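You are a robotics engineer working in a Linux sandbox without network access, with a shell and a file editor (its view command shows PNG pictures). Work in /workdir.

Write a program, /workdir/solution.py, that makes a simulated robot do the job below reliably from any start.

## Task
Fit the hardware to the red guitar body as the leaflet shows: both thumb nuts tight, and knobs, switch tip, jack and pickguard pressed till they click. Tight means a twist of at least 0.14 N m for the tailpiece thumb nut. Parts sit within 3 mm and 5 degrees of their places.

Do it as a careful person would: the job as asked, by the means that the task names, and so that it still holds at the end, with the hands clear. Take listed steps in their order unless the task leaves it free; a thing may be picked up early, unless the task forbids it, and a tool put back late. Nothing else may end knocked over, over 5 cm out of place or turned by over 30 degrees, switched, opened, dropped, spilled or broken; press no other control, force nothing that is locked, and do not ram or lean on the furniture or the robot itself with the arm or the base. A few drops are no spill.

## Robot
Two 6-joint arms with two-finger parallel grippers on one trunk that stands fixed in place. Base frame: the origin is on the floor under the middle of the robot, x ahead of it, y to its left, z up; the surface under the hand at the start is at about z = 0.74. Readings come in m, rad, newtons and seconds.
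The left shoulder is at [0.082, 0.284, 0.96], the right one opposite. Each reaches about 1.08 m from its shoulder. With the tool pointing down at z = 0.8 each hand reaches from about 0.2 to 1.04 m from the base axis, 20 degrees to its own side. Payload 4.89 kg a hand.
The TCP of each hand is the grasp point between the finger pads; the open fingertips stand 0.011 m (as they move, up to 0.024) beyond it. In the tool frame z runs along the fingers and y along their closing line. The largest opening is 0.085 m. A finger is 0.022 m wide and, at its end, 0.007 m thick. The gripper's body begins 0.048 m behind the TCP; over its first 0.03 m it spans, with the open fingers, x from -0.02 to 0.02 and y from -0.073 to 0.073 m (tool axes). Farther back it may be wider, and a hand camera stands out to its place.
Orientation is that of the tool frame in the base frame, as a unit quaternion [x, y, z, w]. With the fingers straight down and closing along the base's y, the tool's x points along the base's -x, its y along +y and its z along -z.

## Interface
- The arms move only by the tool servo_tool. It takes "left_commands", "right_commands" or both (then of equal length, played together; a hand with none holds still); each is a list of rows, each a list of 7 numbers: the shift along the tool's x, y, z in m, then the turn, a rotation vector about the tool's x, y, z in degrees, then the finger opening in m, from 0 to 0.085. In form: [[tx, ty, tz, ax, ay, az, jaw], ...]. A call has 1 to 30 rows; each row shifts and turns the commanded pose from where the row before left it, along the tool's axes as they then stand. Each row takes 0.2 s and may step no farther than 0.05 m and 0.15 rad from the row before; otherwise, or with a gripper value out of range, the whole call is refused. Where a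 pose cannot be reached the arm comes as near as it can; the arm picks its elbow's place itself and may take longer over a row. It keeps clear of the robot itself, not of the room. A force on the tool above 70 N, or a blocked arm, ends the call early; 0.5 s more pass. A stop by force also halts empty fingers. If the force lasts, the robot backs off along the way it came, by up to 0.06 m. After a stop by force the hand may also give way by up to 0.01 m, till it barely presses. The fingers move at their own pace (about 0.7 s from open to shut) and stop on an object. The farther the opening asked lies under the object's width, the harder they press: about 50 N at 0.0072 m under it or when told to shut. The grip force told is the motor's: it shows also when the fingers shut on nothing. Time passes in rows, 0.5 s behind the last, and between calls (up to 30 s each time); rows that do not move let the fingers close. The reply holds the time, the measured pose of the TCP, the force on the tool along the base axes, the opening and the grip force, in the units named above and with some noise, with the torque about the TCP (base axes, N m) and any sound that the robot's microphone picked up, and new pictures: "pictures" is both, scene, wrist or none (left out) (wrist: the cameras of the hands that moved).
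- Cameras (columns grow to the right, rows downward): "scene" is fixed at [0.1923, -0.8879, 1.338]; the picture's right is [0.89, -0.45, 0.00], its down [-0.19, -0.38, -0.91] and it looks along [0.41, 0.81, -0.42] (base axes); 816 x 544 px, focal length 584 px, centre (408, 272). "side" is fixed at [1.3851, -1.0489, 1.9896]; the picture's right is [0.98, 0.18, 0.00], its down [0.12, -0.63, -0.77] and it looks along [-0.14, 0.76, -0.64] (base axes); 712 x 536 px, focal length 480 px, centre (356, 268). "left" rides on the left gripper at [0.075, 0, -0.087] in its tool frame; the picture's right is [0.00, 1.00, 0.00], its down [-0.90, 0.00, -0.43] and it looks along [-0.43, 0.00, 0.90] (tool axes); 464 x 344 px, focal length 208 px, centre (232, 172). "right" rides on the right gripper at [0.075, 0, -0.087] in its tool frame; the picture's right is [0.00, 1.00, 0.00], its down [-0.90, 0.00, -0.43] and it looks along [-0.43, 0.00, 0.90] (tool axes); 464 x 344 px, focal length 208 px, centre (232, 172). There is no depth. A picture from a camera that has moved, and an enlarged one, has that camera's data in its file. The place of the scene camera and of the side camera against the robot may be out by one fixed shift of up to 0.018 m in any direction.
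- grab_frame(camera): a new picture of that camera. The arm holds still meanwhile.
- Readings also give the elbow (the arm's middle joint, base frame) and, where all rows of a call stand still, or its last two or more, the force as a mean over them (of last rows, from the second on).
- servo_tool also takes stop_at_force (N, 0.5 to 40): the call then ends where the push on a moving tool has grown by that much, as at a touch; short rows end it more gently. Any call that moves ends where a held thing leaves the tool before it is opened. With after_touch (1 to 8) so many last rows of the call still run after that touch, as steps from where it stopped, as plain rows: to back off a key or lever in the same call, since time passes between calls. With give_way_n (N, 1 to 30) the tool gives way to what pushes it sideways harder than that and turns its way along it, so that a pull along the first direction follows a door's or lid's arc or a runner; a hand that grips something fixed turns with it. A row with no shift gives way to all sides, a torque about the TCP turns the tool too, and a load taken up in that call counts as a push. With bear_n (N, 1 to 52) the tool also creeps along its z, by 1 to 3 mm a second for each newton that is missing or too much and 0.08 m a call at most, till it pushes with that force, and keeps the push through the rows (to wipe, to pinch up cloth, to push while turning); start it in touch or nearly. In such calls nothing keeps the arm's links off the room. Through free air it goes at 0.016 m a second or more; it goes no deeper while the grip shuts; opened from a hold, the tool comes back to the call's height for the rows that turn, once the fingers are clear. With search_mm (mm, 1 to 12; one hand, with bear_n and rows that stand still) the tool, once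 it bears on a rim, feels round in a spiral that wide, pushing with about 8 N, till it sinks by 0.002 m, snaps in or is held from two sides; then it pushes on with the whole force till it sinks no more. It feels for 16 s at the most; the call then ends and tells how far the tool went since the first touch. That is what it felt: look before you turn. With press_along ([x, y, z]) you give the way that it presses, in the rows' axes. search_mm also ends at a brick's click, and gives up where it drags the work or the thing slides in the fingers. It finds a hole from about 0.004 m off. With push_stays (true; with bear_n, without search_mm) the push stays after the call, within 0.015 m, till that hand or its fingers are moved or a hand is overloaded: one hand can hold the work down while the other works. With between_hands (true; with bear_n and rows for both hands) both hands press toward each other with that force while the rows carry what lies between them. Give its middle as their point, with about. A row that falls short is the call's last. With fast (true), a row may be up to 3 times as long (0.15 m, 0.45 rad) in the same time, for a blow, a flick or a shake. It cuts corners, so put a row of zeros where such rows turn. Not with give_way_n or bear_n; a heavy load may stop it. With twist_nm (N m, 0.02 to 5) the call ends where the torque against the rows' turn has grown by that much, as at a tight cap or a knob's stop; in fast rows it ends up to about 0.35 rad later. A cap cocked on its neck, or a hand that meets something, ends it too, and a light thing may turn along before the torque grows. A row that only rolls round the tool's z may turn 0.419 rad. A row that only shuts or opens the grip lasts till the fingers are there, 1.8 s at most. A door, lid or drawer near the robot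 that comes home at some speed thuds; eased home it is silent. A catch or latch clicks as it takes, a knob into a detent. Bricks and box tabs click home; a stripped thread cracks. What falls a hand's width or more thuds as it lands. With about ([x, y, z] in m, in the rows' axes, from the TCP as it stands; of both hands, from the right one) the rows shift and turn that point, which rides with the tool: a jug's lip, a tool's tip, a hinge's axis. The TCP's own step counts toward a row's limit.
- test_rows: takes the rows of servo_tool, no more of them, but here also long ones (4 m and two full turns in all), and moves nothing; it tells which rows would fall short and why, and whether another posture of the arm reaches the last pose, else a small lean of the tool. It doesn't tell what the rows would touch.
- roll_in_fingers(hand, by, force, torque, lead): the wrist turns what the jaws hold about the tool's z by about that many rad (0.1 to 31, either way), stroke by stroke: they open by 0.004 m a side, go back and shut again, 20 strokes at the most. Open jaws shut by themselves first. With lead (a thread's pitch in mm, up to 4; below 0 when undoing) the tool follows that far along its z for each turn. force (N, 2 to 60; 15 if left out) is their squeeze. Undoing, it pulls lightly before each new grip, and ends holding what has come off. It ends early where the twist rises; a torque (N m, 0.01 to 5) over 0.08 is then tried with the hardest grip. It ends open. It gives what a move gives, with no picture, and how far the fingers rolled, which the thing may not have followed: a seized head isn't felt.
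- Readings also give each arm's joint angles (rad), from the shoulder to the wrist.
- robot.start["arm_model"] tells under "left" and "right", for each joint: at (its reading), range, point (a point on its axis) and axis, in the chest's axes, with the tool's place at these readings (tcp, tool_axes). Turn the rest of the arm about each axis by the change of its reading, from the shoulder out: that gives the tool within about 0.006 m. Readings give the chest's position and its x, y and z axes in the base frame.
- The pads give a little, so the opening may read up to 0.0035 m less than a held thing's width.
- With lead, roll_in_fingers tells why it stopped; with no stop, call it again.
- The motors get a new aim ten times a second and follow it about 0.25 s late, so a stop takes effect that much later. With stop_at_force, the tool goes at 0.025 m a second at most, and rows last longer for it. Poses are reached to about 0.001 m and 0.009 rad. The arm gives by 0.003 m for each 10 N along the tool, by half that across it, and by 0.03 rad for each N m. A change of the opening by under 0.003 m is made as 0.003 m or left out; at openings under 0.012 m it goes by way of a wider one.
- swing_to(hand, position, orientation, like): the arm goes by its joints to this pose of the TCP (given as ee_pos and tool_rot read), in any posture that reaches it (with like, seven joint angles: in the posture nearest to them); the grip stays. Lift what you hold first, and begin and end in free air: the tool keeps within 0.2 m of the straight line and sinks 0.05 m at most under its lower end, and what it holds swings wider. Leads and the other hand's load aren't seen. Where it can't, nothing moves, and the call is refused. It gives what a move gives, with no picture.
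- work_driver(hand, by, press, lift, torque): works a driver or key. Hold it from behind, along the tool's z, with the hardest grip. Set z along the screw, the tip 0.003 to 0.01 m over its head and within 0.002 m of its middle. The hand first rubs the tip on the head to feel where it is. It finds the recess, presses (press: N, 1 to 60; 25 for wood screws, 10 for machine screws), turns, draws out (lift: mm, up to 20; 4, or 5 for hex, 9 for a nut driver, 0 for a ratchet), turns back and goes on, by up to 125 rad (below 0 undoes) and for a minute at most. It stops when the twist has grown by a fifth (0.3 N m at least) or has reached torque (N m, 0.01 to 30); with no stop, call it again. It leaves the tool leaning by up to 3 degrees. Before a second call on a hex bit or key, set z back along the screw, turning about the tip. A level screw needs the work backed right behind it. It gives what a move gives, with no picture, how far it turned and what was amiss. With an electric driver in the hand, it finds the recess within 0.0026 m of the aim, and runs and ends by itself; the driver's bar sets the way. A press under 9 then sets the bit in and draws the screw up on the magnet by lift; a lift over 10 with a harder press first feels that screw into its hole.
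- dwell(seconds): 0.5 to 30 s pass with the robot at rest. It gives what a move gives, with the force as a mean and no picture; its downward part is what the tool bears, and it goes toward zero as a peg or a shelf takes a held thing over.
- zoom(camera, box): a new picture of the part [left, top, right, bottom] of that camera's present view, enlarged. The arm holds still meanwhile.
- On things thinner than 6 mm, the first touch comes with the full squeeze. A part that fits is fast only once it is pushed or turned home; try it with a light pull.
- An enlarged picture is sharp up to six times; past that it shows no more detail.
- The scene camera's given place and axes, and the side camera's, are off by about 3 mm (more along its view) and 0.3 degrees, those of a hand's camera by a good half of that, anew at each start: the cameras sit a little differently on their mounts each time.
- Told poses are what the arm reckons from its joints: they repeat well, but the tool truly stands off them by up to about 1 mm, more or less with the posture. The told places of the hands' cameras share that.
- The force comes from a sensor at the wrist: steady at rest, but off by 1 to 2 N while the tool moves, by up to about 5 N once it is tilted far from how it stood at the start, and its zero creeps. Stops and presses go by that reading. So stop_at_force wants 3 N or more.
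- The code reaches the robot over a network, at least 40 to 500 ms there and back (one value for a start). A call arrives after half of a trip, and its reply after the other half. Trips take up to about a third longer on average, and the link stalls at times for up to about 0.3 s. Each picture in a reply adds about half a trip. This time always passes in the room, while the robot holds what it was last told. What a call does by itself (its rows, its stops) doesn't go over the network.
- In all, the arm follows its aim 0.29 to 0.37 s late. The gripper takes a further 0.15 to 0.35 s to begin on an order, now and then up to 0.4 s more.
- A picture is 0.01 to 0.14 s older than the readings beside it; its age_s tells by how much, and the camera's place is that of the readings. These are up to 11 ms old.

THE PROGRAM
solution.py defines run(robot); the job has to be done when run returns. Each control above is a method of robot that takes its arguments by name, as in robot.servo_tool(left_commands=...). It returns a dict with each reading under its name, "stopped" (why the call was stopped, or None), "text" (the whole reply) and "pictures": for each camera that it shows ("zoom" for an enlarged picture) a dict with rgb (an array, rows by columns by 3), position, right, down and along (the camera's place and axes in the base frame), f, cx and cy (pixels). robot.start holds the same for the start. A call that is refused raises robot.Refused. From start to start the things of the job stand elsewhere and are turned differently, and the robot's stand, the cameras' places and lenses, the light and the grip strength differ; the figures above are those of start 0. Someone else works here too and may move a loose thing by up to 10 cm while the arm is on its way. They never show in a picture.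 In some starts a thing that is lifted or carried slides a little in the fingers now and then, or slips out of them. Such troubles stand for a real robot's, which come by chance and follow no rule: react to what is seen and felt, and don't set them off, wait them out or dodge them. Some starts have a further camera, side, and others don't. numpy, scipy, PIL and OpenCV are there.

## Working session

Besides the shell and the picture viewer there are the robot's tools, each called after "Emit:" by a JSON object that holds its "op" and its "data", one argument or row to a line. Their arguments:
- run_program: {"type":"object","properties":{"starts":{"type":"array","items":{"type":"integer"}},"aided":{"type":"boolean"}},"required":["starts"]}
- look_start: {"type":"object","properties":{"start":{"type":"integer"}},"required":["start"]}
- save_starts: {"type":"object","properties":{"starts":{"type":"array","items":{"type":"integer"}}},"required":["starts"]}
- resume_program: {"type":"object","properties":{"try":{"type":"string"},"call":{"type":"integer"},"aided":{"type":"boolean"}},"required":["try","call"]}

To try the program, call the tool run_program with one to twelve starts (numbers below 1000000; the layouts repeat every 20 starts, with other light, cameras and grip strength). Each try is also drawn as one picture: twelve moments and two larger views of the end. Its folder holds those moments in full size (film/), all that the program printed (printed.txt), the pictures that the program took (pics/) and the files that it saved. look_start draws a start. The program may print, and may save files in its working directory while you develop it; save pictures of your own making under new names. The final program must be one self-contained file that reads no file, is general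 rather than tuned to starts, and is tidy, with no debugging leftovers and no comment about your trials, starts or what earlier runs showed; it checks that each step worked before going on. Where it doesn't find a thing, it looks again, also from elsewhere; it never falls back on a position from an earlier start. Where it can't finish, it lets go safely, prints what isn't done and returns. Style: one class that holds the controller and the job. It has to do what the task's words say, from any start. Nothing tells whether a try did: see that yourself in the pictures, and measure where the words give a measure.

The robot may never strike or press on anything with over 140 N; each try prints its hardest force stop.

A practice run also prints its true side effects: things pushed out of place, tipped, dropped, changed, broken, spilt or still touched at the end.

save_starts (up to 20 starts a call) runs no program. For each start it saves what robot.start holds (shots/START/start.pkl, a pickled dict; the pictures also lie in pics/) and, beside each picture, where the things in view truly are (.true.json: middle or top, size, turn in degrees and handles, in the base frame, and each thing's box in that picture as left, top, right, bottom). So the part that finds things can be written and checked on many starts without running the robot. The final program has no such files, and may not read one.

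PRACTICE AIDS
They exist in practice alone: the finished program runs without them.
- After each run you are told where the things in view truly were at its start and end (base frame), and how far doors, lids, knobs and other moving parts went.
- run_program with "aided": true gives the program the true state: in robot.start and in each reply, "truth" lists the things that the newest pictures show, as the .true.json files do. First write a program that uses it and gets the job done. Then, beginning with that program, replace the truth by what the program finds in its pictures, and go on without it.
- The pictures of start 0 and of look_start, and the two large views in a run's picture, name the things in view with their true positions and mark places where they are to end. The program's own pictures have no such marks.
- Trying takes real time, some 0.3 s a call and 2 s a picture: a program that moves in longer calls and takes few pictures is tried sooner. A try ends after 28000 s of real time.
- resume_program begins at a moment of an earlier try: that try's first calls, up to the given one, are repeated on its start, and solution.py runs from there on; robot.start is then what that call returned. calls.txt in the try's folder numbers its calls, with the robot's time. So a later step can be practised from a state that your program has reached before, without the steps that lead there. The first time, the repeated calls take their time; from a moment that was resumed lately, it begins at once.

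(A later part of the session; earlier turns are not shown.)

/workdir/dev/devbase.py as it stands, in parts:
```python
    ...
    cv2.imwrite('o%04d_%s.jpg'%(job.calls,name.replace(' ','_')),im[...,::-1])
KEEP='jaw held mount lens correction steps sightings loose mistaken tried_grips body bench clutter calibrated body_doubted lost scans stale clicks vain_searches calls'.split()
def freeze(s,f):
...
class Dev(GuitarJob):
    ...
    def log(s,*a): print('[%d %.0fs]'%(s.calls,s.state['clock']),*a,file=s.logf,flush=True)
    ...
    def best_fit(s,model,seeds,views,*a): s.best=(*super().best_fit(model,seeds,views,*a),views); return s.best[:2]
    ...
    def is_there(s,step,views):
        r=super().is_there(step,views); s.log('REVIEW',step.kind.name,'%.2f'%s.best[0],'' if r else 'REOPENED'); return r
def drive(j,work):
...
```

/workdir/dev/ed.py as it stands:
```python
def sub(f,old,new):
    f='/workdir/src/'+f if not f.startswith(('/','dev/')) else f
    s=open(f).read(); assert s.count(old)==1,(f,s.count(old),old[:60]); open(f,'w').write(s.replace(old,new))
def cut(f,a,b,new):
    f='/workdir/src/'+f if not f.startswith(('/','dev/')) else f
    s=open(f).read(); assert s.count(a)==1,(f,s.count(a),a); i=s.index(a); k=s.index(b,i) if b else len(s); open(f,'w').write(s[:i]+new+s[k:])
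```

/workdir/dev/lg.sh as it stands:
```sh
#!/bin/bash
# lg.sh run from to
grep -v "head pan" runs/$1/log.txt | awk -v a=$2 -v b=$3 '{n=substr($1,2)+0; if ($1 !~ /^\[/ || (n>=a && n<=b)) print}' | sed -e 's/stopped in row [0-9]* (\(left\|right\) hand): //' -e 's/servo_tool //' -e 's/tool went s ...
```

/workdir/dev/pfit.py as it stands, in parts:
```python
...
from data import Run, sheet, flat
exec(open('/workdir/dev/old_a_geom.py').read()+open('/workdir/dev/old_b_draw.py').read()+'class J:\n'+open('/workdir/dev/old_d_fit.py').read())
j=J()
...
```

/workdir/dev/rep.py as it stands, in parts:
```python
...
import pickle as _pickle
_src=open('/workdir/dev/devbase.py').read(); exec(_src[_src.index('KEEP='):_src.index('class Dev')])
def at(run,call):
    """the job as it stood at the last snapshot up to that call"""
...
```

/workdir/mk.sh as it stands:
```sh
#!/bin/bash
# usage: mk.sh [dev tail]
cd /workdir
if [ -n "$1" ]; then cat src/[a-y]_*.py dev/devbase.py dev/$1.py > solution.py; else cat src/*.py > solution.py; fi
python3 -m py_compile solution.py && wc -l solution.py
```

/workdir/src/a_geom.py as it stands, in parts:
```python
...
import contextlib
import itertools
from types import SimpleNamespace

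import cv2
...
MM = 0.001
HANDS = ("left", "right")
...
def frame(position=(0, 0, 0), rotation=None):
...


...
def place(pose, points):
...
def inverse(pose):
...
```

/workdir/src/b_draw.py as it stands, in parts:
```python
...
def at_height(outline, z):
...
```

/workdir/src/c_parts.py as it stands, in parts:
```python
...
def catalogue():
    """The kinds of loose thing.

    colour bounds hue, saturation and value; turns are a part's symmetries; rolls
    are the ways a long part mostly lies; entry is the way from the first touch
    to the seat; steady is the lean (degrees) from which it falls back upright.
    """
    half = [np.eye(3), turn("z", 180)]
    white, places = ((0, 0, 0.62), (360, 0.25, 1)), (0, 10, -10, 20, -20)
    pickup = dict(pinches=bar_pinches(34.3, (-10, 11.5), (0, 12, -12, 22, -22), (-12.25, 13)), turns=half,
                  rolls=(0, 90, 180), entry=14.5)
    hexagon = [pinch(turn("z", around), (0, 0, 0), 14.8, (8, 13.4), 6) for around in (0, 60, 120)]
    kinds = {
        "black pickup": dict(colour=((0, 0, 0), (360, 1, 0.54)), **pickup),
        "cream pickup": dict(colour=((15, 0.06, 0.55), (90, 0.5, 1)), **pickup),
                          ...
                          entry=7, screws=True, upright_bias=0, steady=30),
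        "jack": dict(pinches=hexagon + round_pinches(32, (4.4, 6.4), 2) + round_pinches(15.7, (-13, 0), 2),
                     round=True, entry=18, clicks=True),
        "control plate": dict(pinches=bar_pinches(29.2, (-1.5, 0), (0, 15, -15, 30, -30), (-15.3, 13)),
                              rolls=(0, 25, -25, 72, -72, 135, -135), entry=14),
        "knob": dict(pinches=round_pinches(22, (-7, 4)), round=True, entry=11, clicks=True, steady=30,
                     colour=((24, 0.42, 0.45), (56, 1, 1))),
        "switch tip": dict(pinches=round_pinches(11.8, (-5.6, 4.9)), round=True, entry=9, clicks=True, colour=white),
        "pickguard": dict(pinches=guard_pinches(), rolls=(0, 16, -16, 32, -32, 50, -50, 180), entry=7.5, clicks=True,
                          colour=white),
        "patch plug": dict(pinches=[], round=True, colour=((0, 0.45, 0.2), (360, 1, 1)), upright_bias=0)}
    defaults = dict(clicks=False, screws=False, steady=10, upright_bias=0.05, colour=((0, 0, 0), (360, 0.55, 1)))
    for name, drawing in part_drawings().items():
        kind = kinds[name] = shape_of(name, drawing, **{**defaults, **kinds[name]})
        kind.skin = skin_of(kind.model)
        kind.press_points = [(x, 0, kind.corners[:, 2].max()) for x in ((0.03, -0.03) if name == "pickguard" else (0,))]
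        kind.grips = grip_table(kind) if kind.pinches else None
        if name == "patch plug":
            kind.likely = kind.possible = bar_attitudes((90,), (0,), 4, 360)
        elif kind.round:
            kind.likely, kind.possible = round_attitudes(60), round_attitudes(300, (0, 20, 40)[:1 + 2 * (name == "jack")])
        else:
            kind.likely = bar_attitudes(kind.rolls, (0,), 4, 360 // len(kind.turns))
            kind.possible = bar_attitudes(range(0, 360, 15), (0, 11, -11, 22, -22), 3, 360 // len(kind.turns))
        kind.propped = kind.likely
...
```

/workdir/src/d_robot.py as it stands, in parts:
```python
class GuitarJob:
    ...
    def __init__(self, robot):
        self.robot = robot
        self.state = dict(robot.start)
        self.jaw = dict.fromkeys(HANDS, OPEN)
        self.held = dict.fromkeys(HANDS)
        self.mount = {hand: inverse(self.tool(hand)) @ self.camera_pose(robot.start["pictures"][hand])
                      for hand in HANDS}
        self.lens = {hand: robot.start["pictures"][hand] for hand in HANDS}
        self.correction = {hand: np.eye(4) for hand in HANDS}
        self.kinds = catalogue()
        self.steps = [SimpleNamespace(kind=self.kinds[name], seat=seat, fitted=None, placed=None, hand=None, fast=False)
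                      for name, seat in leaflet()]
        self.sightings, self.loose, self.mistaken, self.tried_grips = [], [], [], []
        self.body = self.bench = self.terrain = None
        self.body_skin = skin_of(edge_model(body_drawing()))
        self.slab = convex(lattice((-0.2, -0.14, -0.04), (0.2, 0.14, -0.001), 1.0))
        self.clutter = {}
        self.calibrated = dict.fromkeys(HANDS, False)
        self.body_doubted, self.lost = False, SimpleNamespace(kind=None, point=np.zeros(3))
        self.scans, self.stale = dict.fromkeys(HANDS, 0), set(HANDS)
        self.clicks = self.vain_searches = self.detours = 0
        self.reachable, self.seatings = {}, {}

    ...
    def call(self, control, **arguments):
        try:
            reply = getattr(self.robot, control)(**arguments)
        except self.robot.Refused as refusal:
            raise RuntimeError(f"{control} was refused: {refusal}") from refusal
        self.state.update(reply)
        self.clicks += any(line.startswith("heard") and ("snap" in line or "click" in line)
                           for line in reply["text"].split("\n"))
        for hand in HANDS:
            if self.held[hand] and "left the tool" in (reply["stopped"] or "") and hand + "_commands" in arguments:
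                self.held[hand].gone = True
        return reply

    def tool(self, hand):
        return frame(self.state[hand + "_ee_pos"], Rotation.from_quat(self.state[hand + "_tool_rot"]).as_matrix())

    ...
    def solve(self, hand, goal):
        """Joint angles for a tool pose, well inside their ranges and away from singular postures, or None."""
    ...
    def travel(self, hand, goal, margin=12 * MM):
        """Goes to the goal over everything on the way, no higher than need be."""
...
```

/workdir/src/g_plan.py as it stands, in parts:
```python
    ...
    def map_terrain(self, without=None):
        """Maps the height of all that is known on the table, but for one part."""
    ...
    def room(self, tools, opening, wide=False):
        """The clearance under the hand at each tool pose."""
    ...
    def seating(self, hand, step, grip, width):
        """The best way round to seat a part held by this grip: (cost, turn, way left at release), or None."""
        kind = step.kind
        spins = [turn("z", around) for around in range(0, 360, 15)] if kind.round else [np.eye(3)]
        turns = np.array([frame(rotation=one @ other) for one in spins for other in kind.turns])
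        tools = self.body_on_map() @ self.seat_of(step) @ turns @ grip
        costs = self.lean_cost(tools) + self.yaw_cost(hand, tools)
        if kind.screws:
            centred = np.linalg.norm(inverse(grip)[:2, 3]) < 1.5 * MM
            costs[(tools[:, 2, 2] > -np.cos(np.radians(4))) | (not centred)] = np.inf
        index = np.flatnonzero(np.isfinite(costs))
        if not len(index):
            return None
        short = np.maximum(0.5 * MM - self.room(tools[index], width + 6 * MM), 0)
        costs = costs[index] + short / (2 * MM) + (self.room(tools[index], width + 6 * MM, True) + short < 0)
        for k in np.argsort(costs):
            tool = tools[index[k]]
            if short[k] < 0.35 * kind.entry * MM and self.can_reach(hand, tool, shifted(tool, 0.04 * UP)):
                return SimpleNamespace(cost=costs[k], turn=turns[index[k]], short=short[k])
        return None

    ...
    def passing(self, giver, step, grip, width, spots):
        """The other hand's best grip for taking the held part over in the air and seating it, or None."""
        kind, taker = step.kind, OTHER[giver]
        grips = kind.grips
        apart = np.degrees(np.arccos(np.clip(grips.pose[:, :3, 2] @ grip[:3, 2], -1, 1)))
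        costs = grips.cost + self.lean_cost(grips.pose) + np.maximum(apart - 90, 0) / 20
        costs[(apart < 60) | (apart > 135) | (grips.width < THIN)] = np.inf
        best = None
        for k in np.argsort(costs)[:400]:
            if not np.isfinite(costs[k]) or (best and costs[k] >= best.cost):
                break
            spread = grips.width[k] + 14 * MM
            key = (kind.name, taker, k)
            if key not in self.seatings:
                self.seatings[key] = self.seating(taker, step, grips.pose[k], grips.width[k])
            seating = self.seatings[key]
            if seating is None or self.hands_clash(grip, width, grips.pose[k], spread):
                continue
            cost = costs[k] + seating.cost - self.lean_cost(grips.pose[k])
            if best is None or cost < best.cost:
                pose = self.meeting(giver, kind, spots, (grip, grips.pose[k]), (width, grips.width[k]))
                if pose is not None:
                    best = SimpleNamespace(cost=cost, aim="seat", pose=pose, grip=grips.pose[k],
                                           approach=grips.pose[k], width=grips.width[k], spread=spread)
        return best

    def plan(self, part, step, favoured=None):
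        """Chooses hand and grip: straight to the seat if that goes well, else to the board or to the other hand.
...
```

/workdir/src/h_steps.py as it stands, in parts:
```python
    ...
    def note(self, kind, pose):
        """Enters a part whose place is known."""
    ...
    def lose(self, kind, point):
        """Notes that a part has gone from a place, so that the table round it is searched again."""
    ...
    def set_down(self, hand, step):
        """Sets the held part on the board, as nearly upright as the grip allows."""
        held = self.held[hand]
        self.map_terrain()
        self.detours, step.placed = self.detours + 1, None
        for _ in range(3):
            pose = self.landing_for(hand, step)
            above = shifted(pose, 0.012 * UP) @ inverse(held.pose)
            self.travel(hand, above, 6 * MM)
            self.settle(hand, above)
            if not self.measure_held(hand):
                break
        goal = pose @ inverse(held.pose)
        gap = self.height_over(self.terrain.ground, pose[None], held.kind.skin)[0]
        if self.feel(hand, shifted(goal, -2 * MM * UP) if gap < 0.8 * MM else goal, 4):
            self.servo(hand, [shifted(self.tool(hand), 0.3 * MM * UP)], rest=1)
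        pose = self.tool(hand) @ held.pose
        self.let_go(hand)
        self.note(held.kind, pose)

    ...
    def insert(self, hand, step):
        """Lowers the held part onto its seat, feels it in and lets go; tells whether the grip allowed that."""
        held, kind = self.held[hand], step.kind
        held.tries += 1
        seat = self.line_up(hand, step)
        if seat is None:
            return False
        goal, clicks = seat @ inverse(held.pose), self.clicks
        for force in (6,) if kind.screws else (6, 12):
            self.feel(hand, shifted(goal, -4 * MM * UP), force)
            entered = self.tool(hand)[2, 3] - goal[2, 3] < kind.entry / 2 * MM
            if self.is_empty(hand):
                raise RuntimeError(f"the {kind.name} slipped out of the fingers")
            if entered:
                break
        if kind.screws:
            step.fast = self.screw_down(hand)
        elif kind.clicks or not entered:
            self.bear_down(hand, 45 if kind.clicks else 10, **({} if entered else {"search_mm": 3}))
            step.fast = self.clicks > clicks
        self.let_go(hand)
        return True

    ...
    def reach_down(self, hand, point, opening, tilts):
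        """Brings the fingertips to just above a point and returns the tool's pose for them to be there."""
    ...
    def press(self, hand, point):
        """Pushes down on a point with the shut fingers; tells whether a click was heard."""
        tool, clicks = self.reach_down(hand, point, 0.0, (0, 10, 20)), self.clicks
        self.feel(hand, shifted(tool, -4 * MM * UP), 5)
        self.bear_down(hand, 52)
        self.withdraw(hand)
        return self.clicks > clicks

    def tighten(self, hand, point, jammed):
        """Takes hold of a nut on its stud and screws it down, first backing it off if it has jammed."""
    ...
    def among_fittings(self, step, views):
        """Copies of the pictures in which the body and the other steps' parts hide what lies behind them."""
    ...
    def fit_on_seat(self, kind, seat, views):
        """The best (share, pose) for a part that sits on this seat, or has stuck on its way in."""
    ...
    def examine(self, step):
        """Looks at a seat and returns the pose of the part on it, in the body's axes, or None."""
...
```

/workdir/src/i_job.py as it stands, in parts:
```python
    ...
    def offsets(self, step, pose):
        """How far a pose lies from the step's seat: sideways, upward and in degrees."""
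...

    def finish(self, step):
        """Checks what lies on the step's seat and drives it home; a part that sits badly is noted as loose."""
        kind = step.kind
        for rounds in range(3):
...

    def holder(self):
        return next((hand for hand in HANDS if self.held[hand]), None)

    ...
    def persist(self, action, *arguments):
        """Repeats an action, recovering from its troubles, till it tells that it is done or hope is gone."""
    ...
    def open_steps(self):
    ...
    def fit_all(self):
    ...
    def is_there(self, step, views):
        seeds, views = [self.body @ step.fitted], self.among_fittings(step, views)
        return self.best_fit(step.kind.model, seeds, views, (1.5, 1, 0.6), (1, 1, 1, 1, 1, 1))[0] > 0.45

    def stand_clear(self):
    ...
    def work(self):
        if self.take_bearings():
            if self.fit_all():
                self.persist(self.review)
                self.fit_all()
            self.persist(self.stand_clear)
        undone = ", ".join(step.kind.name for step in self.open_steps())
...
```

```bash
cd /workdir && for r in runs/013* runs/014*; do echo == $r; awk '/inspect pickguard/{f=1} f' $r/log.txt | grep -E "plan|offered|over|felt|pressed|searched|let go|EXAM pickg|REOPEN" | grep -v NONE | cut -c1-190 | head -14; done
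```

```text
== runs/013_start123
== runs/013_start128
[148 208s] plan seat right cost 3.9 lean 21 grip lean 15 width 48.2 spread 62.0 in hand [-25.9   0.2  17. ] [-178.5   -0.   -23.5] t 0
[175 250s]     over [-0.2  0.9  9.4] F [-0.1  0.1  0.5] w 48.0
[176 252s]     felt [-0.2  0.7  7.5] F [-0.4  0.5  1.4] w 48.0
[177 258s]     searched [ 2.4 -0.3 -1.2] F [-4.   1.2  2.8] w 48.0
[185 268s] EXAM pickguard ok share 0.88 aside 0.2 above -0.2 lean 0.6 fast | truth d [0.2 1.6 1.3] tilt 0
== runs/013_start130
[72 80s] plan pass right cost 15.5 lean 35 grip lean 90 width 2.5 spread 52.0 in hand [25.   6.8 24.6] [90.  0.  0.] t 7
[104 152s]   offered 0.90 [-0.6  4.4  0.8] [ 0.7  0.5 -2.6] at [ 598.  -192.5  831.3] taker in hand [25.  -0.2 19.7] [  -0. -180.   -0.] leans 45 46
[131 199s]     over [-0.3 -0.3 10.7] F [-0.5  0.2  0.6] w 48.1
[132 202s]     felt [-0.2 -0.8  8.1] F [-0.4  0.   1.7] w 48.1
[133 207s]     searched [-1.9 -0.4  1.1] F [-2.6  1.4  5.1] w 48.1
[141 218s] EXAM pickguard ok share 0.86 aside 0.2 above 1.6 lean 0.2  | truth d [1.  1.4 1.2] tilt 0
[148 233s]     pressed [ 0.5 -0.  -1.8] F [-12.    6.5  52.2] w 0.0
[156 250s]     pressed [-0.1 -0.1 -1.9] F [-13.    8.3  51.2] w 0.0
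[163 258s] EXAM pickguard ok share 0.88 aside 0.1 above 0.3 lean 0.1 fast | truth d [1.1 1.4 1.1] tilt 0
== runs/013_start136
[72 108s] plan pass right cost 14.1 lean 34 grip lean 90 width 2.5 spread 31.0 in hand [-25.   -6.8  24.6] [   0.  -127.3 -127.3] t 4
[103 179s]   offered 0.85 [0.9 7.  1.9] [0.9 0.4 5.4] at [ 663.1 -134.3  826.3] taker in hand [25.  -0.2 19.7] [  -0. -180.   -0.] leans 45 45
[130 231s]     over [ 0.6  0.3 10.2] F [0.4 0.2 0.5] w 48.0
[131 234s]     felt [0.3 0.  1.8] F [-0.3  0.5  1.7] w 48.0
[132 252s]     searched [-1.   0.4  1.3] F [6.7 2.  7.7] w 48.0
[140 265s] EXAM pickguard ok share 0.83 aside 0.4 above 1.9 lean 0.4  | truth d [-0.2  1.   0.7] tilt 0
[147 283s]     pressed [ 0.6 -0.5 -2. ] F [-12.4   7.1  52.1] w 0.0
[155 301s]     pressed [ 0.4  0.1 -2.2] F [-14.3   6.3  51.3] w 0.0
[162 311s] EXAM pickguard ok share 0.83 aside 0.2 above 0.5 lean 0.5 fast | truth d [0.1 1.8 0.2] tilt 0
== runs/013_start138
[72 102s] plan pass right cost 15.2 lean 35 grip lean 90 width 2.5 spread 52.0 in hand [-25.   -6.8  24.6] [   0.  -127.3 -127.3] t 0
[103 164s]   offered 0.27 [1.9 2.9 6.1] [ 3.8  7.8 -0.3] at [ 614.1 -234.9  830.7] taker in hand [25.  -0.2 19.7] [  -0. -180.   -0.] leans 45 45
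[123 204s]   offered 0.22 [3.4 2.2 1.1] [8.  4.9 1.4] at [ 615.3 -238.7  827.5] taker in hand [25.  -0.2 19.7] [  -0. -180.   -0.] leans 45 46
[141 239s] plan pass right cost 21.2 lean 34 grip lean 90 width 2.5 spread 52.0 in hand [-25.   -6.8  24.6] [   0.  -127.3 -127.3] t 2
[172 302s]   offered 0.88 [1.  5.3 0.3] [ 0.4  0.5 -3.5] at [ 613.4 -236.6  824.5] taker in hand [25.  -0.2 19.7] [  -0. -180.   -0.] leans 45 45
[199 351s]     over [ 0.2 -0.3 10.9] F [-0.6  0.9  0. ] w 47.9
[200 354s]     felt [0.9 0.1 1.2] F [0.8 0.7 0.4] w 47.9
[201 372s]     searched [-1.5 -0.8  0.8] F [4.5 0.4 6.4] w 47.9
[209 384s] EXAM pickguard ok share 0.85 aside 0.4 above 1.2 lean 0.7  | truth d [-1.8  0.9 -0.1] tilt 0
[216 401s]     pressed [ 0.   0.1 -2.1] F [-12.8   9.7  53.5] w 0.0
[224 419s]     pressed [-0.7 -0.4 -2.2] F [-13.2   9.7  52.3] w 0.0
[231 428s] EXAM pickguard ok share 0.83 aside 0.1 above 0.3 lean 0.2 fast | truth d [-1.5  1.1 -0.5] tilt 0
== runs/013_start139
[161 248s] plan seat right cost 5.5 lean 20 grip lean 15 width 43.7 spread 58.0 in hand [17.6  2.4 31.9] [-178.5   -0.   -23.5] t 1
[183 284s] plan seat right cost 6.8 lean 15 grip lean 5 width 43.8 spread 58.0 in hand [20.   3.  23.7] [175.   0.   0.] t 0
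[210 327s]     over [-0.   0.2 10. ] F [ 0.6 -0.2  0.6] w 43.2
[211 330s]     felt [-0.4 -0.1  1.8] F [-0.7 -0.4  1.3] w 43.2
[212 336s]     searched [-0.8  0.1 -0.5] F [-2.5 -2.   4.3] w 43.2
[220 346s] EXAM pickguard ok share 0.90 aside 0.1 above 0.2 lean 0.1 fast | truth d [0.3 0.6 0.4] tilt 0
== runs/014_start140
[705 1577s] plan seat right cost 6.0 lean 20 grip lean 15 width 43.7 spread 58.0 in hand [-17.6  -2.4  31.9] [  -0. -165.   -0.] t 0
[727 1622s] plan seat right cost 5.3 lean 28 grip lean 0 width 43.7 spread 58.0 in hand [-20.   -2.4  23.9] [  -0. -180.   -0.] t 1
[754 1676s]     over [-0.3  0.2 10.6] F [1.1 0.6 0.2] w 43.2
[755 1678s]     felt [-0.  -0.8  5.8] F [ 1.3 -0.2 -0.7] w 43.2
[756 1682s]     felt [ 0.4 -0.5  1.1] F [ 0.2 -0.2  1. ] w 43.2
[757 1685s]     pressed [ 0.4  0.3 -3.5] F [-9.7 -4.2 45.3] w 42.8
[768 1700s] EXAM pickguard ok share 0.86 aside 0.1 above 0.3 lean 0.3 fast | truth d [-0.4  1.   0.6] tilt 0
== runs/014_start142
[704 1405s] plan seat right cost 3.7 lean 11 grip lean 0 width 41.8 spread 56.0 in hand [-28.   -3.4  20.7] [  -0. -180.   -0.] t 1
[731 1451s]     over [ 0.1 -0.1 10.9] F [ 0.2 -1.3 -0.9] w 41.3
[732 1453s]     felt [-0.3  1.   6.7] F [0.5 2.2 0.7] w 41.3
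[733 1456s]     felt [0.  1.1 6.5] F [0.1 3.1 1. ] w 41.3
[734 1459s]     searched [0.1 1.8 1.1] F [-1.8 -0.1  4.5] w 40.9
[745 1472s] EXAM pickguard ok share 0.79 aside 0.4 above 1.3 lean 0.7  | truth d [-1.7  0.4  0.1] tilt 0
[751 1487s]     felt [ 0.1  0.1 -0. ] F [ 0.2 -0.5  0.9] w 0.0
[752 1490s]     pressed [-0.2  0.4 -1.8] F [-13.2  -6.7  51.8] w 0.0
[759 1504s]     felt [-0.7 -0.  -1.1] F [ 0.2 -0.4  1. ] w 0.0
[760 1507s]     pressed [-0.6  0.1 -1.5] F [-14.7  -8.1  52.8] w 0.0
[770 1515s] EXAM pickguard ok share 0.78 aside 0.4 above -0.3 lean 0.5 fast | truth d [-1.7  0.9 -0.2] tilt 0
== runs/014_start145
[849 1581s] plan seat right cost 5.2 lean 17 grip lean 15 width 43.7 spread 58.0 in hand [21.1  2.4 20.5] [178.5   0.  -23.5] t 5
[876 1629s]     over [ 0.2  0.5 10.4] F [ 0.5 -0.9  0.1] w 43.7
[877 1633s]     felt [-0.2  0.4  2.3] F [ 0.4 -0.2  1.4] w 43.7
[878 1635s]     pressed [-0.6  1.7 -1.7] F [-13.5   0.2  45.1] w 43.7
[889 1647s] EXAM pickguard ok share 0.87 aside 0.2 above 0.2 lean 0.4 fast | truth d [-1.  -0.1  0.4] tilt 0
[895 1656s] REVIEW cream pickup 0.37 REOPENED
[918 1698s] plan seat right cost 2.3 lean 7 grip lean 0 width 34.3 spread 48.0 in hand [-0.   0.  25.3] [  -0. -180.   -0.] t 0
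[945 1738s]     over [ 0.2 -0.3 17.4] F [-0.3  0.1 -1.7] w 34.1
[946 1742s]     felt [ 0.1 -0.3  1.2] F [ 0.4  0.  -0.3] w 34.1
== runs/014_start151
== runs/014_start153
[638 1412s] plan seat right cost 2.9 lean 2 grip lean 0 width 43.7 spread 58.0 in hand [20.   2.4 20.4] [-180.   -0.   -0.] t 1
[665 1462s]     over [-0.4 -0.3 10. ] F [ 1.1 -0.3  0.2] w 42.9
[666 1466s]     felt [ 0.5 -0.5  1.8] F [ 0.6 -0.5  2.6] w 42.9
[667 1469s]     pressed [ 0.5 -0.3  0.2] F [-6.5 -2.4 43.4] w 42.9
[678 1483s] EXAM pickguard ok share 0.77 aside 0.3 above 1.4 lean 0.8  | truth d [-0.7  1.   0.5] tilt 0
[684 1500s]     felt [ 0.3 -0.4  0.3] F [1.1 0.  2. ] w 0.0
[685 1503s]     pressed [-0.1 -0.6 -1.4] F [-13.2  -5.   51.5] w 0.0
[692 1518s]     felt [-0.3 -0.4  0.3] F [ 1.6 -0.3  1.7] w 0.0
[693 1520s]     pressed [-0.4  0.3 -1.4] F [-12.7  -6.2  52.4] w 0.0
[703 1530s] EXAM pickguard ok share 0.82 aside 0.4 above 1.8 lean 0.2  | truth d [-0.5  0.4  0.9] tilt 0
[709 1546s]     felt [ 0.   0.5 -0.2] F [ 0.4 -0.3  1.5] w 0.0
[710 1549s]     pressed [ 0.1  0.2 -1.9] F [-13.6  -4.5  51. ] w 0.0
[717 1564s]     felt [ 0.  -0.2 -1.2] F [ 1.3 -0.4  2. ] w 0.0
[718 1567s]     pressed [-0.4  0.2 -1.9] F [-12.2  -6.1  52.8] w 0.0
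== runs/014_start155
[668 1352s] plan pass right cost 16.5 lean 35 grip lean 90 width 2.5 spread 59.0 in hand [-20.    6.8  33.1] [90.  0.  0.] t 2
[699 1416s]   offered 0.84 [ 0.8  4.8 -0.5] [ 0.5 -0.   2.4] at [ 686.3 -405.8  800.9] taker in hand [-28.   -3.4  20.7] [  -0. -180.   -0.] leans 46 45
[726 1466s]     over [ 0.7 -0.1 10.5] F [-0.1  0.1 -0.4] w 41.3
[727 1468s]     felt [ 0.7 -0.5  7.2] F [-0.7  0.4  1.1] w 41.3
[728 1471s]     felt [ 0.4 -0.5  7.1] F [-1.3 -0.4  1.3] w 41.3
[729 1477s]     searched [-1.3  1.3  0.9] F [-0.5  0.3  1.9] w 41.3
[740 1488s] EXAM pickguard ok share 0.85 aside 0.4 above 1.3 lean 0.2  | truth d [-0.2  1.   0.8] tilt 0
[746 1503s]     felt [-0.4 -0.5 -0.2] F [-0.1 -0.5  1.7] w 0.0
[747 1506s]     pressed [-0.4 -1.  -1.6] F [-11.6   8.8  51.7] w 0.0
[754 1519s]     felt [ 0.6  0.2 -0.3] F [-0.3  0.2  2.1] w 0.0
[755 1522s]     pressed [ 0.3  0.2 -2.2] F [-13.6   9.3  50.5] w 0.0
[765 1531s] EXAM pickguard ok share 0.83 aside 0.3 above 0.0 lean 0.2 fast | truth d [-0.1  1.7  0.2] tilt 0
== runs/014_start157
== runs/014_start158
[1120 2873s] plan pass right cost 20.2 lean 35 grip lean 90 width 2.5 spread 49.0 in hand [20.  -6.7 33.1] [   0.  -127.3 -127.3] t 3
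[1151 2946s]   offered 0.76 [-0.1  4.1  0.1] [0.2 0.  3.3] at [ 628.4 -237.5  818.5] taker in hand [-28.   -3.4  20.7] [  -0. -180.   -0.] leans 46 45
[1178 3005s]     over [ 0.2 -0.  10.9] F [ 0.7 -0.9 -0.4] w 41.1
[1179 3008s]     felt [ 0.3 -0.2  7.4] F [ 0.5 -1.3  0.9] w 41.1
[1180 3010s]     felt [ 0.5 -0.3  7.4] F [ 0.7 -0.7  1.4] w 41.1
[1181 3015s]     searched [1.  1.5 0.5] F [-4.   2.1  4.9] w 41.1
[1192 3031s] EXAM pickguard ok share 0.85 aside 0.4 above 1.4 lean 0.2  | truth d [-0.2 -0.3  0.6] tilt 0
[1198 3049s]     felt [-0.3 -0.8  0.1] F [ 0.3 -0.5  1.3] w 0.0
[1199 3053s]     pressed [-0.3 -1.2 -1.7] F [-11.6   5.2  52.2] w 0.0
[1206 3070s]     felt [-0.2 -0.  -0. ] F [ 0.4 -0.7  1.4] w 0.0
[1207 3073s]     pressed [-0.4 -0.  -1.8] F [-12.    7.5  50.5] w 0.0
[1217 3085s] EXAM pickguard ok share 0.86 aside 0.0 above 0.1 lean 0.3 fast | truth d [0.7 0.1 0.4] tilt 0
```

```bash
cd /workdir && dev/lg.sh 014_start153 660 760 260; grep -c "heard" runs/014*/log.txt; grep -h "heard" runs/014*/log.txt | sed 's/.*heard/heard/' | cut -c1-80 | sort | uniq -c | sort -rn | head -20
```

```text
[660 1453s]   body 0.71 [-1.  -0.3  0.5] [ 0.  -0.   0.2]
[661 1453s]   held 0.89  [ 0.1 -0.  -0.4] [ 0.3  0.3 -0.1] w 42.9
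[665 1462s]     over [-0.4 -0.3 10. ] F [ 1.1 -0.3  0.2] w 42.9
[666 1466s]     felt [ 0.5 -0.5  1.8] F [ 0.6 -0.5  2.6] w 42.9
[667 1469s]     pressed [ 0.5 -0.3  0.2] F [-6.5 -2.4 43.4] w 42.9
[678 1483s]   body 0.61 [ 0.8  0.2 -0.6] [-0.   0.  -0.2]
[678 1483s] EXAM pickguard ok share 0.77 aside 0.3 above 1.4 lean 0.8  | truth d [-0.7  1.   0.5] tilt 0
[684 1500s]     felt [ 0.3 -0.4  0.3] F [1.1 0.  2. ] w 0.0
[685 1503s]     pressed [-0.1 -0.6 -1.4] F [-13.2  -5.   51.5] w 0.0
[692 1518s]     felt [-0.3 -0.4  0.3] F [ 1.6 -0.3  1.7] w 0.0
[693 1520s]     pressed [-0.4  0.3 -1.4] F [-12.7  -6.2  52.4] w 0.0
[703 1530s]   body 0.62 [0.  0.2 0. ] [ 0. -0.  0.]
[703 1530s] EXAM pickguard ok share 0.82 aside 0.4 above 1.8 lean 0.2  | truth d [-0.5  0.4  0.9] tilt 0
[709 1546s]     felt [ 0.   0.5 -0.2] F [ 0.4 -0.3  1.5] w 0.0
[710 1549s]   > heard: snap
[710 1549s]     pressed [ 0.1  0.2 -1.9] F [-13.6  -4.5  51. ] w 0.0
[717 1564s]     felt [ 0.  -0.2 -1.2] F [ 1.3 -0.4  2. ] w 0.0
[718 1567s]     pressed [-0.4  0.2 -1.9] F [-12.2  -6.1  52.8] w 0.0
[728 1576s]   body 0.63 [-0.1  0.2  0.1] [-0.  0. -0.]
[728 1576s] EXAM pickguard ok share 0.82 aside 0.0 above 0.3 lean 0.4 fast | truth d [-0.6  1.2  0.5] tilt 0
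[734 1587s]   body 0.71 [ 0.  -0.1 -0. ] [-0. -0.  0.]
[734 1587s] REVIEW black pickup 0.86 
[734 1587s] REVIEW cream pickup 0.60 
[734 1587s] REVIEW pickguard 0.80 
[741 1604s]   body 0.69 [ 0.4  0.6 -0.3] [0.1 0.  0.1]
[741 1604s] REVIEW bridge 0.77 
[741 1604s] REVIEW tailpiece 0.70 
[741 1604s] REVIEW thumb nut 0.79 
[741 1604s] REVIEW thumb nut 0.69 
[741 1604s] REVIEW jack 0.85 
[741 1604s] REVIEW control plate 0.75 
[741 1604s] REVIEW knob 0.65 
[741 1604s] REVIEW knob 0.66 
[741 1604s] REVIEW knob 0.72 
[741 1604s] REVIEW switch tip 0.58 
runs/014_start140/log.txt:6
runs/014_start142/log.txt:6
runs/014_start145/log.txt:6
runs/014_start151/log.txt:0
runs/014_start153/log.txt:6
runs/014_start155/log.txt:7
runs/014_start157/log.txt:0
runs/014_start158/log.txt:6
     27 heard: snap
      8 heard: snap | stopped in row 10 (right hand): it sank and bears again, or is hel
      1 heard: snap | stops so far: 1, the hardest at 127 N
      1 heard: pop
```

```bash
cd /workdir && for r in runs/013* runs/014*; do echo == $r; awk '/inspect pickguard/{f=1} f' $r/log.txt | grep -E "pressed|searched|heard|EXAM pickg" | cut -c1-150 | head -14; done; grep -B6 -A6 "heard: pop" runs/014*/log.txt | cut -c1-220
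```

```text
== runs/013_start123
== runs/013_start128
[177 258s]   > servo_tool the right tool went since the first touch: [0.0025, -0.001, -0.0085] | heard: snap | stopped in row 5 (right hand): it sank 
[177 258s]     searched [ 2.4 -0.3 -1.2] F [-4.   1.2  2.8] w 48.0
[185 268s] EXAM pickguard ok share 0.88 aside 0.2 above -0.2 lean 0.6 fast | truth d [0.2 1.6 1.3] tilt 0
== runs/013_start130
[133 207s]     searched [-1.9 -0.4  1.1] F [-2.6  1.4  5.1] w 48.1
[141 218s] EXAM pickguard ok share 0.86 aside 0.2 above 1.6 lean 0.2  | truth d [1.  1.4 1.2] tilt 0
[148 233s]     pressed [ 0.5 -0.  -1.8] F [-12.    6.5  52.2] w 0.0
[156 250s]   > servo_tool heard: snap
[156 250s]     pressed [-0.1 -0.1 -1.9] F [-13.    8.3  51.2] w 0.0
[163 258s] EXAM pickguard ok share 0.88 aside 0.1 above 0.3 lean 0.1 fast | truth d [1.1 1.4 1.1] tilt 0
== runs/013_start136
[132 252s]     searched [-1.   0.4  1.3] F [6.7 2.  7.7] w 48.0
[140 265s] EXAM pickguard ok share 0.83 aside 0.4 above 1.9 lean 0.4  | truth d [-0.2  1.   0.7] tilt 0
[147 283s]     pressed [ 0.6 -0.5 -2. ] F [-12.4   7.1  52.1] w 0.0
[155 301s]   > servo_tool heard: snap
[155 301s]     pressed [ 0.4  0.1 -2.2] F [-14.3   6.3  51.3] w 0.0
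[162 311s] EXAM pickguard ok share 0.83 aside 0.2 above 0.5 lean 0.5 fast | truth d [0.1 1.8 0.2] tilt 0
== runs/013_start138
[201 372s]     searched [-1.5 -0.8  0.8] F [4.5 0.4 6.4] w 47.9
[209 384s] EXAM pickguard ok share 0.85 aside 0.4 above 1.2 lean 0.7  | truth d [-1.8  0.9 -0.1] tilt 0
[216 401s]     pressed [ 0.   0.1 -2.1] F [-12.8   9.7  53.5] w 0.0
[224 419s]   > servo_tool heard: snap
[224 419s]     pressed [-0.7 -0.4 -2.2] F [-13.2   9.7  52.3] w 0.0
[231 428s] EXAM pickguard ok share 0.83 aside 0.1 above 0.3 lean 0.2 fast | truth d [-1.5  1.1 -0.5] tilt 0
== runs/013_start139
[212 336s]   > servo_tool the right tool went since the first touch: [-0.0003, 0.0005, -0.0024] | heard: snap | stopped in row 5 (right hand): it sank
[212 336s]     searched [-0.8  0.1 -0.5] F [-2.5 -2.   4.3] w 43.2
[220 346s] EXAM pickguard ok share 0.90 aside 0.1 above 0.2 lean 0.1 fast | truth d [0.3 0.6 0.4] tilt 0
== runs/014_start140
[757 1685s]   > servo_tool heard: snap | stops so far: 1, the hardest at 127 N
[757 1685s]     pressed [ 0.4  0.3 -3.5] F [-9.7 -4.2 45.3] w 42.8
[768 1700s] EXAM pickguard ok share 0.86 aside 0.1 above 0.3 lean 0.3 fast | truth d [-0.4  1.   0.6] tilt 0
== runs/014_start142
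[734 1459s]     searched [0.1 1.8 1.1] F [-1.8 -0.1  4.5] w 40.9
[745 1472s] EXAM pickguard ok share 0.79 aside 0.4 above 1.3 lean 0.7  | truth d [-1.7  0.4  0.1] tilt 0
[752 1490s]   > servo_tool heard: snap
[752 1490s]     pressed [-0.2  0.4 -1.8] F [-13.2  -6.7  51.8] w 0.0
[760 1507s]     pressed [-0.6  0.1 -1.5] F [-14.7  -8.1  52.8] w 0.0
[770 1515s] EXAM pickguard ok share 0.78 aside 0.4 above -0.3 lean 0.5 fast | truth d [-1.7  0.9 -0.2] tilt 0
== runs/014_start145
[878 1635s]   > servo_tool heard: snap
[878 1635s]     pressed [-0.6  1.7 -1.7] F [-13.5   0.2  45.1] w 43.7
[889 1647s] EXAM pickguard ok share 0.87 aside 0.2 above 0.2 lean 0.4 fast | truth d [-1.  -0.1  0.4] tilt 0
== runs/014_start151
== runs/014_start153
[667 1469s]     pressed [ 0.5 -0.3  0.2] F [-6.5 -2.4 43.4] w 42.9
[678 1483s] EXAM pickguard ok share 0.77 aside 0.3 above 1.4 lean 0.8  | truth d [-0.7  1.   0.5] tilt 0
[685 1503s]     pressed [-0.1 -0.6 -1.4] F [-13.2  -5.   51.5] w 0.0
[693 1520s]     pressed [-0.4  0.3 -1.4] F [-12.7  -6.2  52.4] w 0.0
[703 1530s] EXAM pickguard ok share 0.82 aside 0.4 above 1.8 lean 0.2  | truth d [-0.5  0.4  0.9] tilt 0
[710 1549s]   > servo_tool heard: snap
[710 1549s]     pressed [ 0.1  0.2 -1.9] F [-13.6  -4.5  51. ] w 0.0
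[718 1567s]     pressed [-0.4  0.2 -1.9] F [-12.2  -6.1  52.8] w 0.0
[728 1576s] EXAM pickguard ok share 0.82 aside 0.0 above 0.3 lean 0.4 fast | truth d [-0.6  1.2  0.5] tilt 0
== runs/014_start155
[729 1477s]     searched [-1.3  1.3  0.9] F [-0.5  0.3  1.9] w 41.3
[740 1488s] EXAM pickguard ok share 0.85 aside 0.4 above 1.3 lean 0.2  | truth d [-0.2  1.   0.8] tilt 0
[747 1506s]     pressed [-0.4 -1.  -1.6] F [-11.6   8.8  51.7] w 0.0
[755 1522s]   > servo_tool heard: snap
[755 1522s]     pressed [ 0.3  0.2 -2.2] F [-13.6   9.3  50.5] w 0.0
[765 1531s] EXAM pickguard ok share 0.83 aside 0.3 above 0.0 lean 0.2 fast | truth d [-0.1  1.7  0.2] tilt 0
== runs/014_start157
== runs/014_start158
[1181 3015s]     searched [1.  1.5 0.5] F [-4.   2.1  4.9] w 41.1
[1192 3031s] EXAM pickguard ok share 0.85 aside 0.4 above 1.4 lean 0.2  | truth d [-0.2 -0.3  0.6] tilt 0
[1199 3053s]     pressed [-0.3 -1.2 -1.7] F [-11.6   5.2  52.2] w 0.0
[1207 3073s]   > servo_tool heard: snap
[1207 3073s]     pressed [-0.4 -0.  -1.8] F [-12.    7.5  50.5] w 0.0
[1217 3085s] EXAM pickguard ok share 0.86 aside 0.0 above 0.1 lean 0.3 fast | truth d [0.7 0.1 0.4] tilt 0
runs/014_start155/log.txt-[474 1042s]   body 0.74 [-0.1 -0.2 -0. ] [-0.  0.  0.]
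runs/014_start155/log.txt-[475 1042s]   held 0.76  [ 0.  -0.   0.1] [ 0.1 -0.2  0. ] w 22.1
runs/014_start155/log.txt-[479 1049s]     over [ 0.2 -0.1 14.9] F [0.3 0.  0. ] w 22.1
runs/014_start155/log.txt-[480 1053s]     felt [ 0.5 -0.5  1.5] F [ 0.5 -0.2  1.1] w 22.1
runs/014_start155/log.txt-[481 1056s]   > servo_tool heard: snap
runs/014_start155/log.txt-[481 1056s]     pressed [ 2.   0.7 -7.2] F [-6.6 -5.2 44. ] w 21.1
runs/014_start155/log.txt:[482 1059s]   > servo_tool heard: pop
runs/014_start155/log.txt-[492 1068s]   body 0.68 [0.1 0.  0.1] [-0.  -0.   0.1]
runs/014_start155/log.txt-[492 1068s] EXAM knob ok share 0.78 aside 0.3 above 1.5 lean 0.4 fast | truth d [-0.7  0.7  1. ] tilt 0
runs/014_start155/log.txt-[498 1077s] inspect knob [ 782.  -369.4  757.5] tilt 0.3 share 0.73 rating 0.46 | truth d [ 0.  -0.4  0.5] tilt 0
runs/014_start155/log.txt-[498 1077s] plan seat right cost 1.6 lean 0 grip lean 0 width 22.0 spread 36.0 in hand [ 0.   0.  18.7] [  -0. -180.   -0.] t 1
runs/014_start155/log.txt-[501 1082s]   last look 0.79
runs/014_start155/log.txt-[513 1103s]   held 0.81  [0.2 0.  0.1] [0.1 0.2 0. ] w 20.4
```

```bash
cd /workdir && python3 - <<'E'
exec(open('dev/ed.py').read())
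sub('g_plan.py','np.argsort(costs)[:400]:','np.argsort(costs)[:1500]:')
sub('g_plan.py','''        costs = costs[index] + short / (2 * MM) + (self.room(tools[index], width + 6 * MM, True) + short < 0)
''','''        cramped = self.room(tools[index], width + 6 * MM, True) + short < 0
        costs = costs[index] + short / (2 * MM) + 2 * cramped
''')
sub('a_geom.py','import itertools\n','import itertools\nimport re\n')
sub('d_robot.py','self.clicks = self.vain_searches','self.vain_searches')
sub('d_robot.py','''        self.state.update(reply)
        self.clicks += any(line.startswith("heard") and ("snap" in line or "click" in line)
                           for line in reply["text"].split("\\n"))
''','''        self.listen(reply["text"])
        self.state.update(reply)
''')
sub('d_robot.py','''    def tool(self, hand):''','''    def listen(self, text):
        """A snap tells that the part nearest to the fingers has come fast, a pop that it has come loose."""
        sounds = re.findall("snap|click|pop", " ".join(re.findall("^heard.*", text, re.MULTILINE)))
        if sounds and self.body is not None:
            tips = np.array([place(self.tool(hand), (0, 0, 0.02)) for hand in HANDS])
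            steps = [step for step in self.steps if step.kind.clicks]
            gaps = [np.linalg.norm(tips - (self.body @ step.seat)[:3, 3], axis=1).min() for step in steps]
            if min(gaps) < 0.08:
                steps[int(np.argmin(gaps))].fast = sounds[-1] != "pop"

    def tool(self, hand):''')
sub('h_steps.py','goal, clicks = seat @ inverse(held.pose), self.clicks','goal = seat @ inverse(held.pose)')
sub('h_steps.py','''            step.fast = self.clicks > clicks
''','')
sub('h_steps.py','''        """Pushes down on a point with the shut fingers; tells whether a click was heard."""
        tool, clicks = self.reach_down(hand, point, 0.0, (0, 10, 20)), self.clicks
''','''        """Pushes down on a point with the shut fingers."""
        tool = self.reach_down(hand, point, 0.0, (0, 10, 20))
''')
sub('h_steps.py','''        return self.clicks > clicks
''','')
sub('c_parts.py','''        kind.press_points = [(x, 0, kind.corners[:, 2].max()) for x in ((0.03, -0.03) if name == "pickguard" else (0,))]
''','''        kind.press_points = at_height([(x, 0) for x in kind.presses], kind.corners[:, 2].max())
''')
sub('c_parts.py','''    defaults = dict(clicks=False, screws=False, steady=10, upright_bias=0.05, colour=((0, 0, 0), (360, 0.55, 1)))
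''','''    defaults = dict(clicks=False, screws=False, presses=(0,), steady=10, upright_bias=0.05,
                    colour=((0, 0, 0), (360, 0.55, 1)))
''')
sub('c_parts.py','''entry=7.5, clicks=True,
                          colour=white),''','''entry=7.5, clicks=True,
                          presses=(0, 0.03, -0.03), colour=white),''')
sub('c_parts.py','''    to the seat; steady is the lean (degrees) from which it falls back upright.
''','''    to the seat; presses are the places along it for pushing it home; steady is
    the lean (degrees) from which it falls back upright.
''')
cut('i_job.py','    def finish(self','    def holder(self','''    def sits_right(self, step, pose):
        aside, above, lean = self.offsets(step, pose)
        return aside < 2 * MM and above < 1.8 * MM and lean < 4.5

    def drive_home(self, step, pose):
        """Screws a nut down, or presses a part till it clicks."""
        pose, was_fast, step.fast = self.body @ pose, step.fast, False
        if step.kind.screws:
            step.fast = self.tighten(step.hand, pose[:3, 3], jammed=was_fast)
        for point in step.kind.press_points if step.kind.clicks else ():
            if not step.fast:
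                self.press(step.hand, place(pose, point))

    def finish(self, step):
        """Checks what lies on the step's seat and drives it home; a part that sits badly is noted as loose."""
        kind = step.kind
        for tries_left in (3, 2, 1, 0):
            pose = self.examine(step)
            if pose is None:
                self.lose(kind, (self.body @ step.placed)[:3, 3])
                step.placed = None
                raise RuntimeError(f"the {kind.name} is not on its seat")
            aside, above, lean = self.offsets(step, pose)
            step.fast |= not kind.screws and (not kind.clicks or (tries_left < 2 and above < 0.7 * MM))
            if step.fast and self.sits_right(step, pose):
                step.fitted = pose
                return
            entered = aside < 2.5 * MM and lean < 12 and above < (kind.entry - 2.5 * kind.clicks) * MM
            if not (tries_left and entered and (kind.clicks or kind.screws)):
                break
            self.drive_home(step, pose)
        step.placed = None
        self.note(kind, self.body @ pose)
        raise RuntimeError(f"the {kind.name} does not sit right")

''')
sub('i_job.py','''        seeds, views = [self.body @ step.fitted], self.among_fittings(step, views)
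        return self.best_fit(step.kind.model, seeds, views, (1.5, 1, 0.6), (1, 1, 1, 1, 1, 1))[0] > 0.45
''','''        share, pose = self.fit_on_seat(step.kind, self.body @ step.fitted, self.among_fittings(step, views))
        return step.fast and share > 0.5 and self.sits_right(step, inverse(self.body) @ pose)
''')
sub('i_job.py','''            if self.fit_all():
                self.persist(self.review)
                self.fit_all()
''','''            for _ in range(3):
                if not (self.open_steps() and self.fit_all() and self.persist(self.review)):
                    break
            else:
                self.fit_all()
''')
sub('dev/devbase.py',"stale clicks vain","stale vain")
sub('dev/devbase.py',"s.log('REVIEW',step.kind.name,'%.2f'%s.best[0],'' if r else 'REOPENED')","s.log('REVIEW',step.kind.name,'%.2f'%s.exam[0],np.array(s.offsets(step,inverse(s.body)@s.exam[1]))*[1e3,1e3,1],'' if r else 'REOPENED')")
E
grep -n "clicks" src/*.py | cut -c1-140; OMP_NUM_THREADS=1 python3 - <<'E'
exec(open('/workdir/dev/rep.py').read())
j=at('014_start158',1020)
part=[p for p in j.loose if p.kind.name=='pickguard'][0]
t=time.time(); p=j.plan(part,j.steps[-1]); print(p.aim,p.hand,p.cost,time.time()-t)
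j=at('014_start157',76)
part=[p for p in j.loose if p.kind.name=='black pickup'][0]
p=j.plan(part,j.steps[0]); print(p.aim,p.hand,p.cost)
j.state['left_ee_pos']=np.array([0.75,0.3,0.9]); j.state['left_tool_rot']=[0,1,0,0]; j.state['left_joint angles']=j.solve('left',j.tool('left'))
def go(hand,poses,rest=1):
    for q in poses: s=j.solve(hand,q); print(q[:3,3]*1e3,None if s is None else s.round(2).tolist())
j.go=go; j.map_terrain(); j.travel('left',part.pose@p.approach@frame((0,0,-0.04)),6*MM)
E
```

```text
src/c_parts.py:216:                     round=True, entry=18, clicks=True),
src/c_parts.py:219:        "knob": dict(pinches=round_pinches(22, (-7, 4)), round=True, entry=11, clicks=True, steady=30,
src/c_parts.py:221:        "switch tip": dict(pinches=round_pinches(11.8, (-5.6, 4.9)), round=True, entry=9, clicks=True, colour=white),
src/c_parts.py:222:        "pickguard": dict(pinches=guard_pinches(), rolls=(0, 16, -16, 32, -32, 50, -50, 180), entry=7.5, clicks=True,
src/c_parts.py:225:    defaults = dict(clicks=False, screws=False, presses=(0,), steady=10, upright_bias=0.05,
src/d_robot.py:48:            steps = [step for step in self.steps if step.kind.clicks]
src/h_steps.py:428:        elif kind.clicks or not entered:
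src/h_steps.py:429:            self.bear_down(hand, 45 if kind.clicks else 10, **({} if entered else {"search_mm": 3}))
src/i_job.py:20:        """Screws a nut down, or presses a part till it clicks."""
src/i_job.py:24:        for point in step.kind.press_points if step.kind.clicks else ():
src/i_job.py:38:            step.fast |= not kind.screws and (not kind.clicks or (tries_left < 2 and above < 0.7 * MM))
src/i_job.py:42:            entered = aside < 2.5 * MM and lean < 12 and above < (kind.entry - 2.5 * kind.clicks) * MM
src/i_job.py:43:            if not (tries_left and entered and (kind.clicks or kind.screws)):
pass right 22.34947090473092 13.326879501342773
pass left 19.679220410731958
[758.9 301.8 895. ] [-0.04, 0.62, 0.0, 1.4, 1.99, 1.53, 0.04]
[767.8 303.6 890.1] [-0.06, 0.65, 0.0, 1.35, 1.95, 1.48, 0.09]
[776.7 305.4 885.1] [-0.07, 0.68, 0.0, 1.31, 1.91, 1.44, 0.15]
[785.5 307.2 880.1] [-0.09, 0.71, 0.0, 1.26, 1.87, 1.39, 0.2]
[794.4 309.  875.1] [-0.1, 0.75, 0.0, 1.22, 1.83, 1.35, 0.26]
[803.3 310.8 870.2] [-0.12, 0.78, 0.0, 1.17, 1.79, 1.31, 0.32]
[812.2 312.6 865.2] [-0.13, 0.81, 0.0, 1.12, 1.75, 1.26, 0.38]
[821.1 314.3 860.2] [-0.15, 0.85, 0.0, 1.08, 1.72, 1.22, 0.43]
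[830.  316.1 855.2] [-0.16, 0.89, 0.0, 1.03, 1.67, 1.18, 0.49]
[838.9 317.9 850.3] [-0.18, 0.92, 0.0, 0.98, 1.64, 1.13, 0.55]
[847.7 319.7 845.3] [-0.19, 0.96, 0.0, 0.93, 1.6, 1.09, 0.61]
[856.6 321.5 840.3] [-0.2, 1.0, 0.0, 0.88, 1.56, 1.05, 0.67]
[865.5 323.3 835.3] [-0.21, 1.04, 0.0, 0.82, 1.52, 1.0, 0.73]
[874.4 325.1 830.4] [-0.22, 1.08, 0.0, 0.77, 1.48, 0.96, 0.8]
[883.3 326.9 825.4] [-0.23, 1.12, 0.0, 0.72, 1.44, 0.91, 0.86]
[892.2 328.7 820.4] [-0.24, 1.16, 0.0, 0.66, 1.41, 0.87, 0.92]
[901.1 330.5 816.6] [-0.25, 1.2, 0.0, 0.6, 1.36, 0.83, 0.98]
[909.9 332.3 812.7] [-0.26, 1.25, 0.0, 0.55, 1.32, 0.78, 1.05]
[918.8 334.1 812.7] [-0.27, 1.29, 0.0, 0.48, 1.27, 0.73, 1.11]
[927.7 335.9 812.7] [-0.28, 1.33, 0.0, 0.42, 1.23, 0.69, 1.18]
[936.6 337.7 812.7] [-0.29, 1.37, 0.0, 0.34, 1.18, 0.64, 1.24]
[945.5 339.4 812.7] [-0.3, 1.42, 0.0, 0.26, 1.13, 0.59, 1.31]
[945.5 339.4 790.6] [-0.3, 1.44, 0.0, 0.27, 1.16, 0.59, 1.31]
```

```bash
cd /workdir && python3 - <<'E'
exec(open('dev/ed.py').read())
cut('i_job.py','        pose, was_fast, step.fast = self.body','    def finish(self','''        if step.kind.screws:
            step.fast = self.tighten(step.hand, pose[:3, 3], jammed=step.fast)
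            return
        for point in step.kind.press_points:
            self.press(step.hand, place(pose, point))
            if step.fast:
                return

''')
sub('i_job.py','self.drive_home(step, pose)','self.drive_home(step, self.body @ pose)')
sub('i_job.py','''                if not (self.open_steps() and self.fit_all() and self.persist(self.review)):
                    break
            else:
                self.fit_all()
''','''                if self.open_steps() and self.fit_all():
                    self.persist(self.review)
''')
E
sed -n '/def work/,$p' src/i_job.py; ./mk.sh x2
```

```text
    def work(self):
        if self.take_bearings():
            for _ in range(3):
                if self.open_steps() and self.fit_all():
                    self.persist(self.review)
            self.persist(self.stand_clear)
        undone = ", ".join(step.kind.name for step in self.open_steps())
        print(f"Not fitted: {undone}." if undone else "All the hardware is fitted.")
2388 solution.py
```

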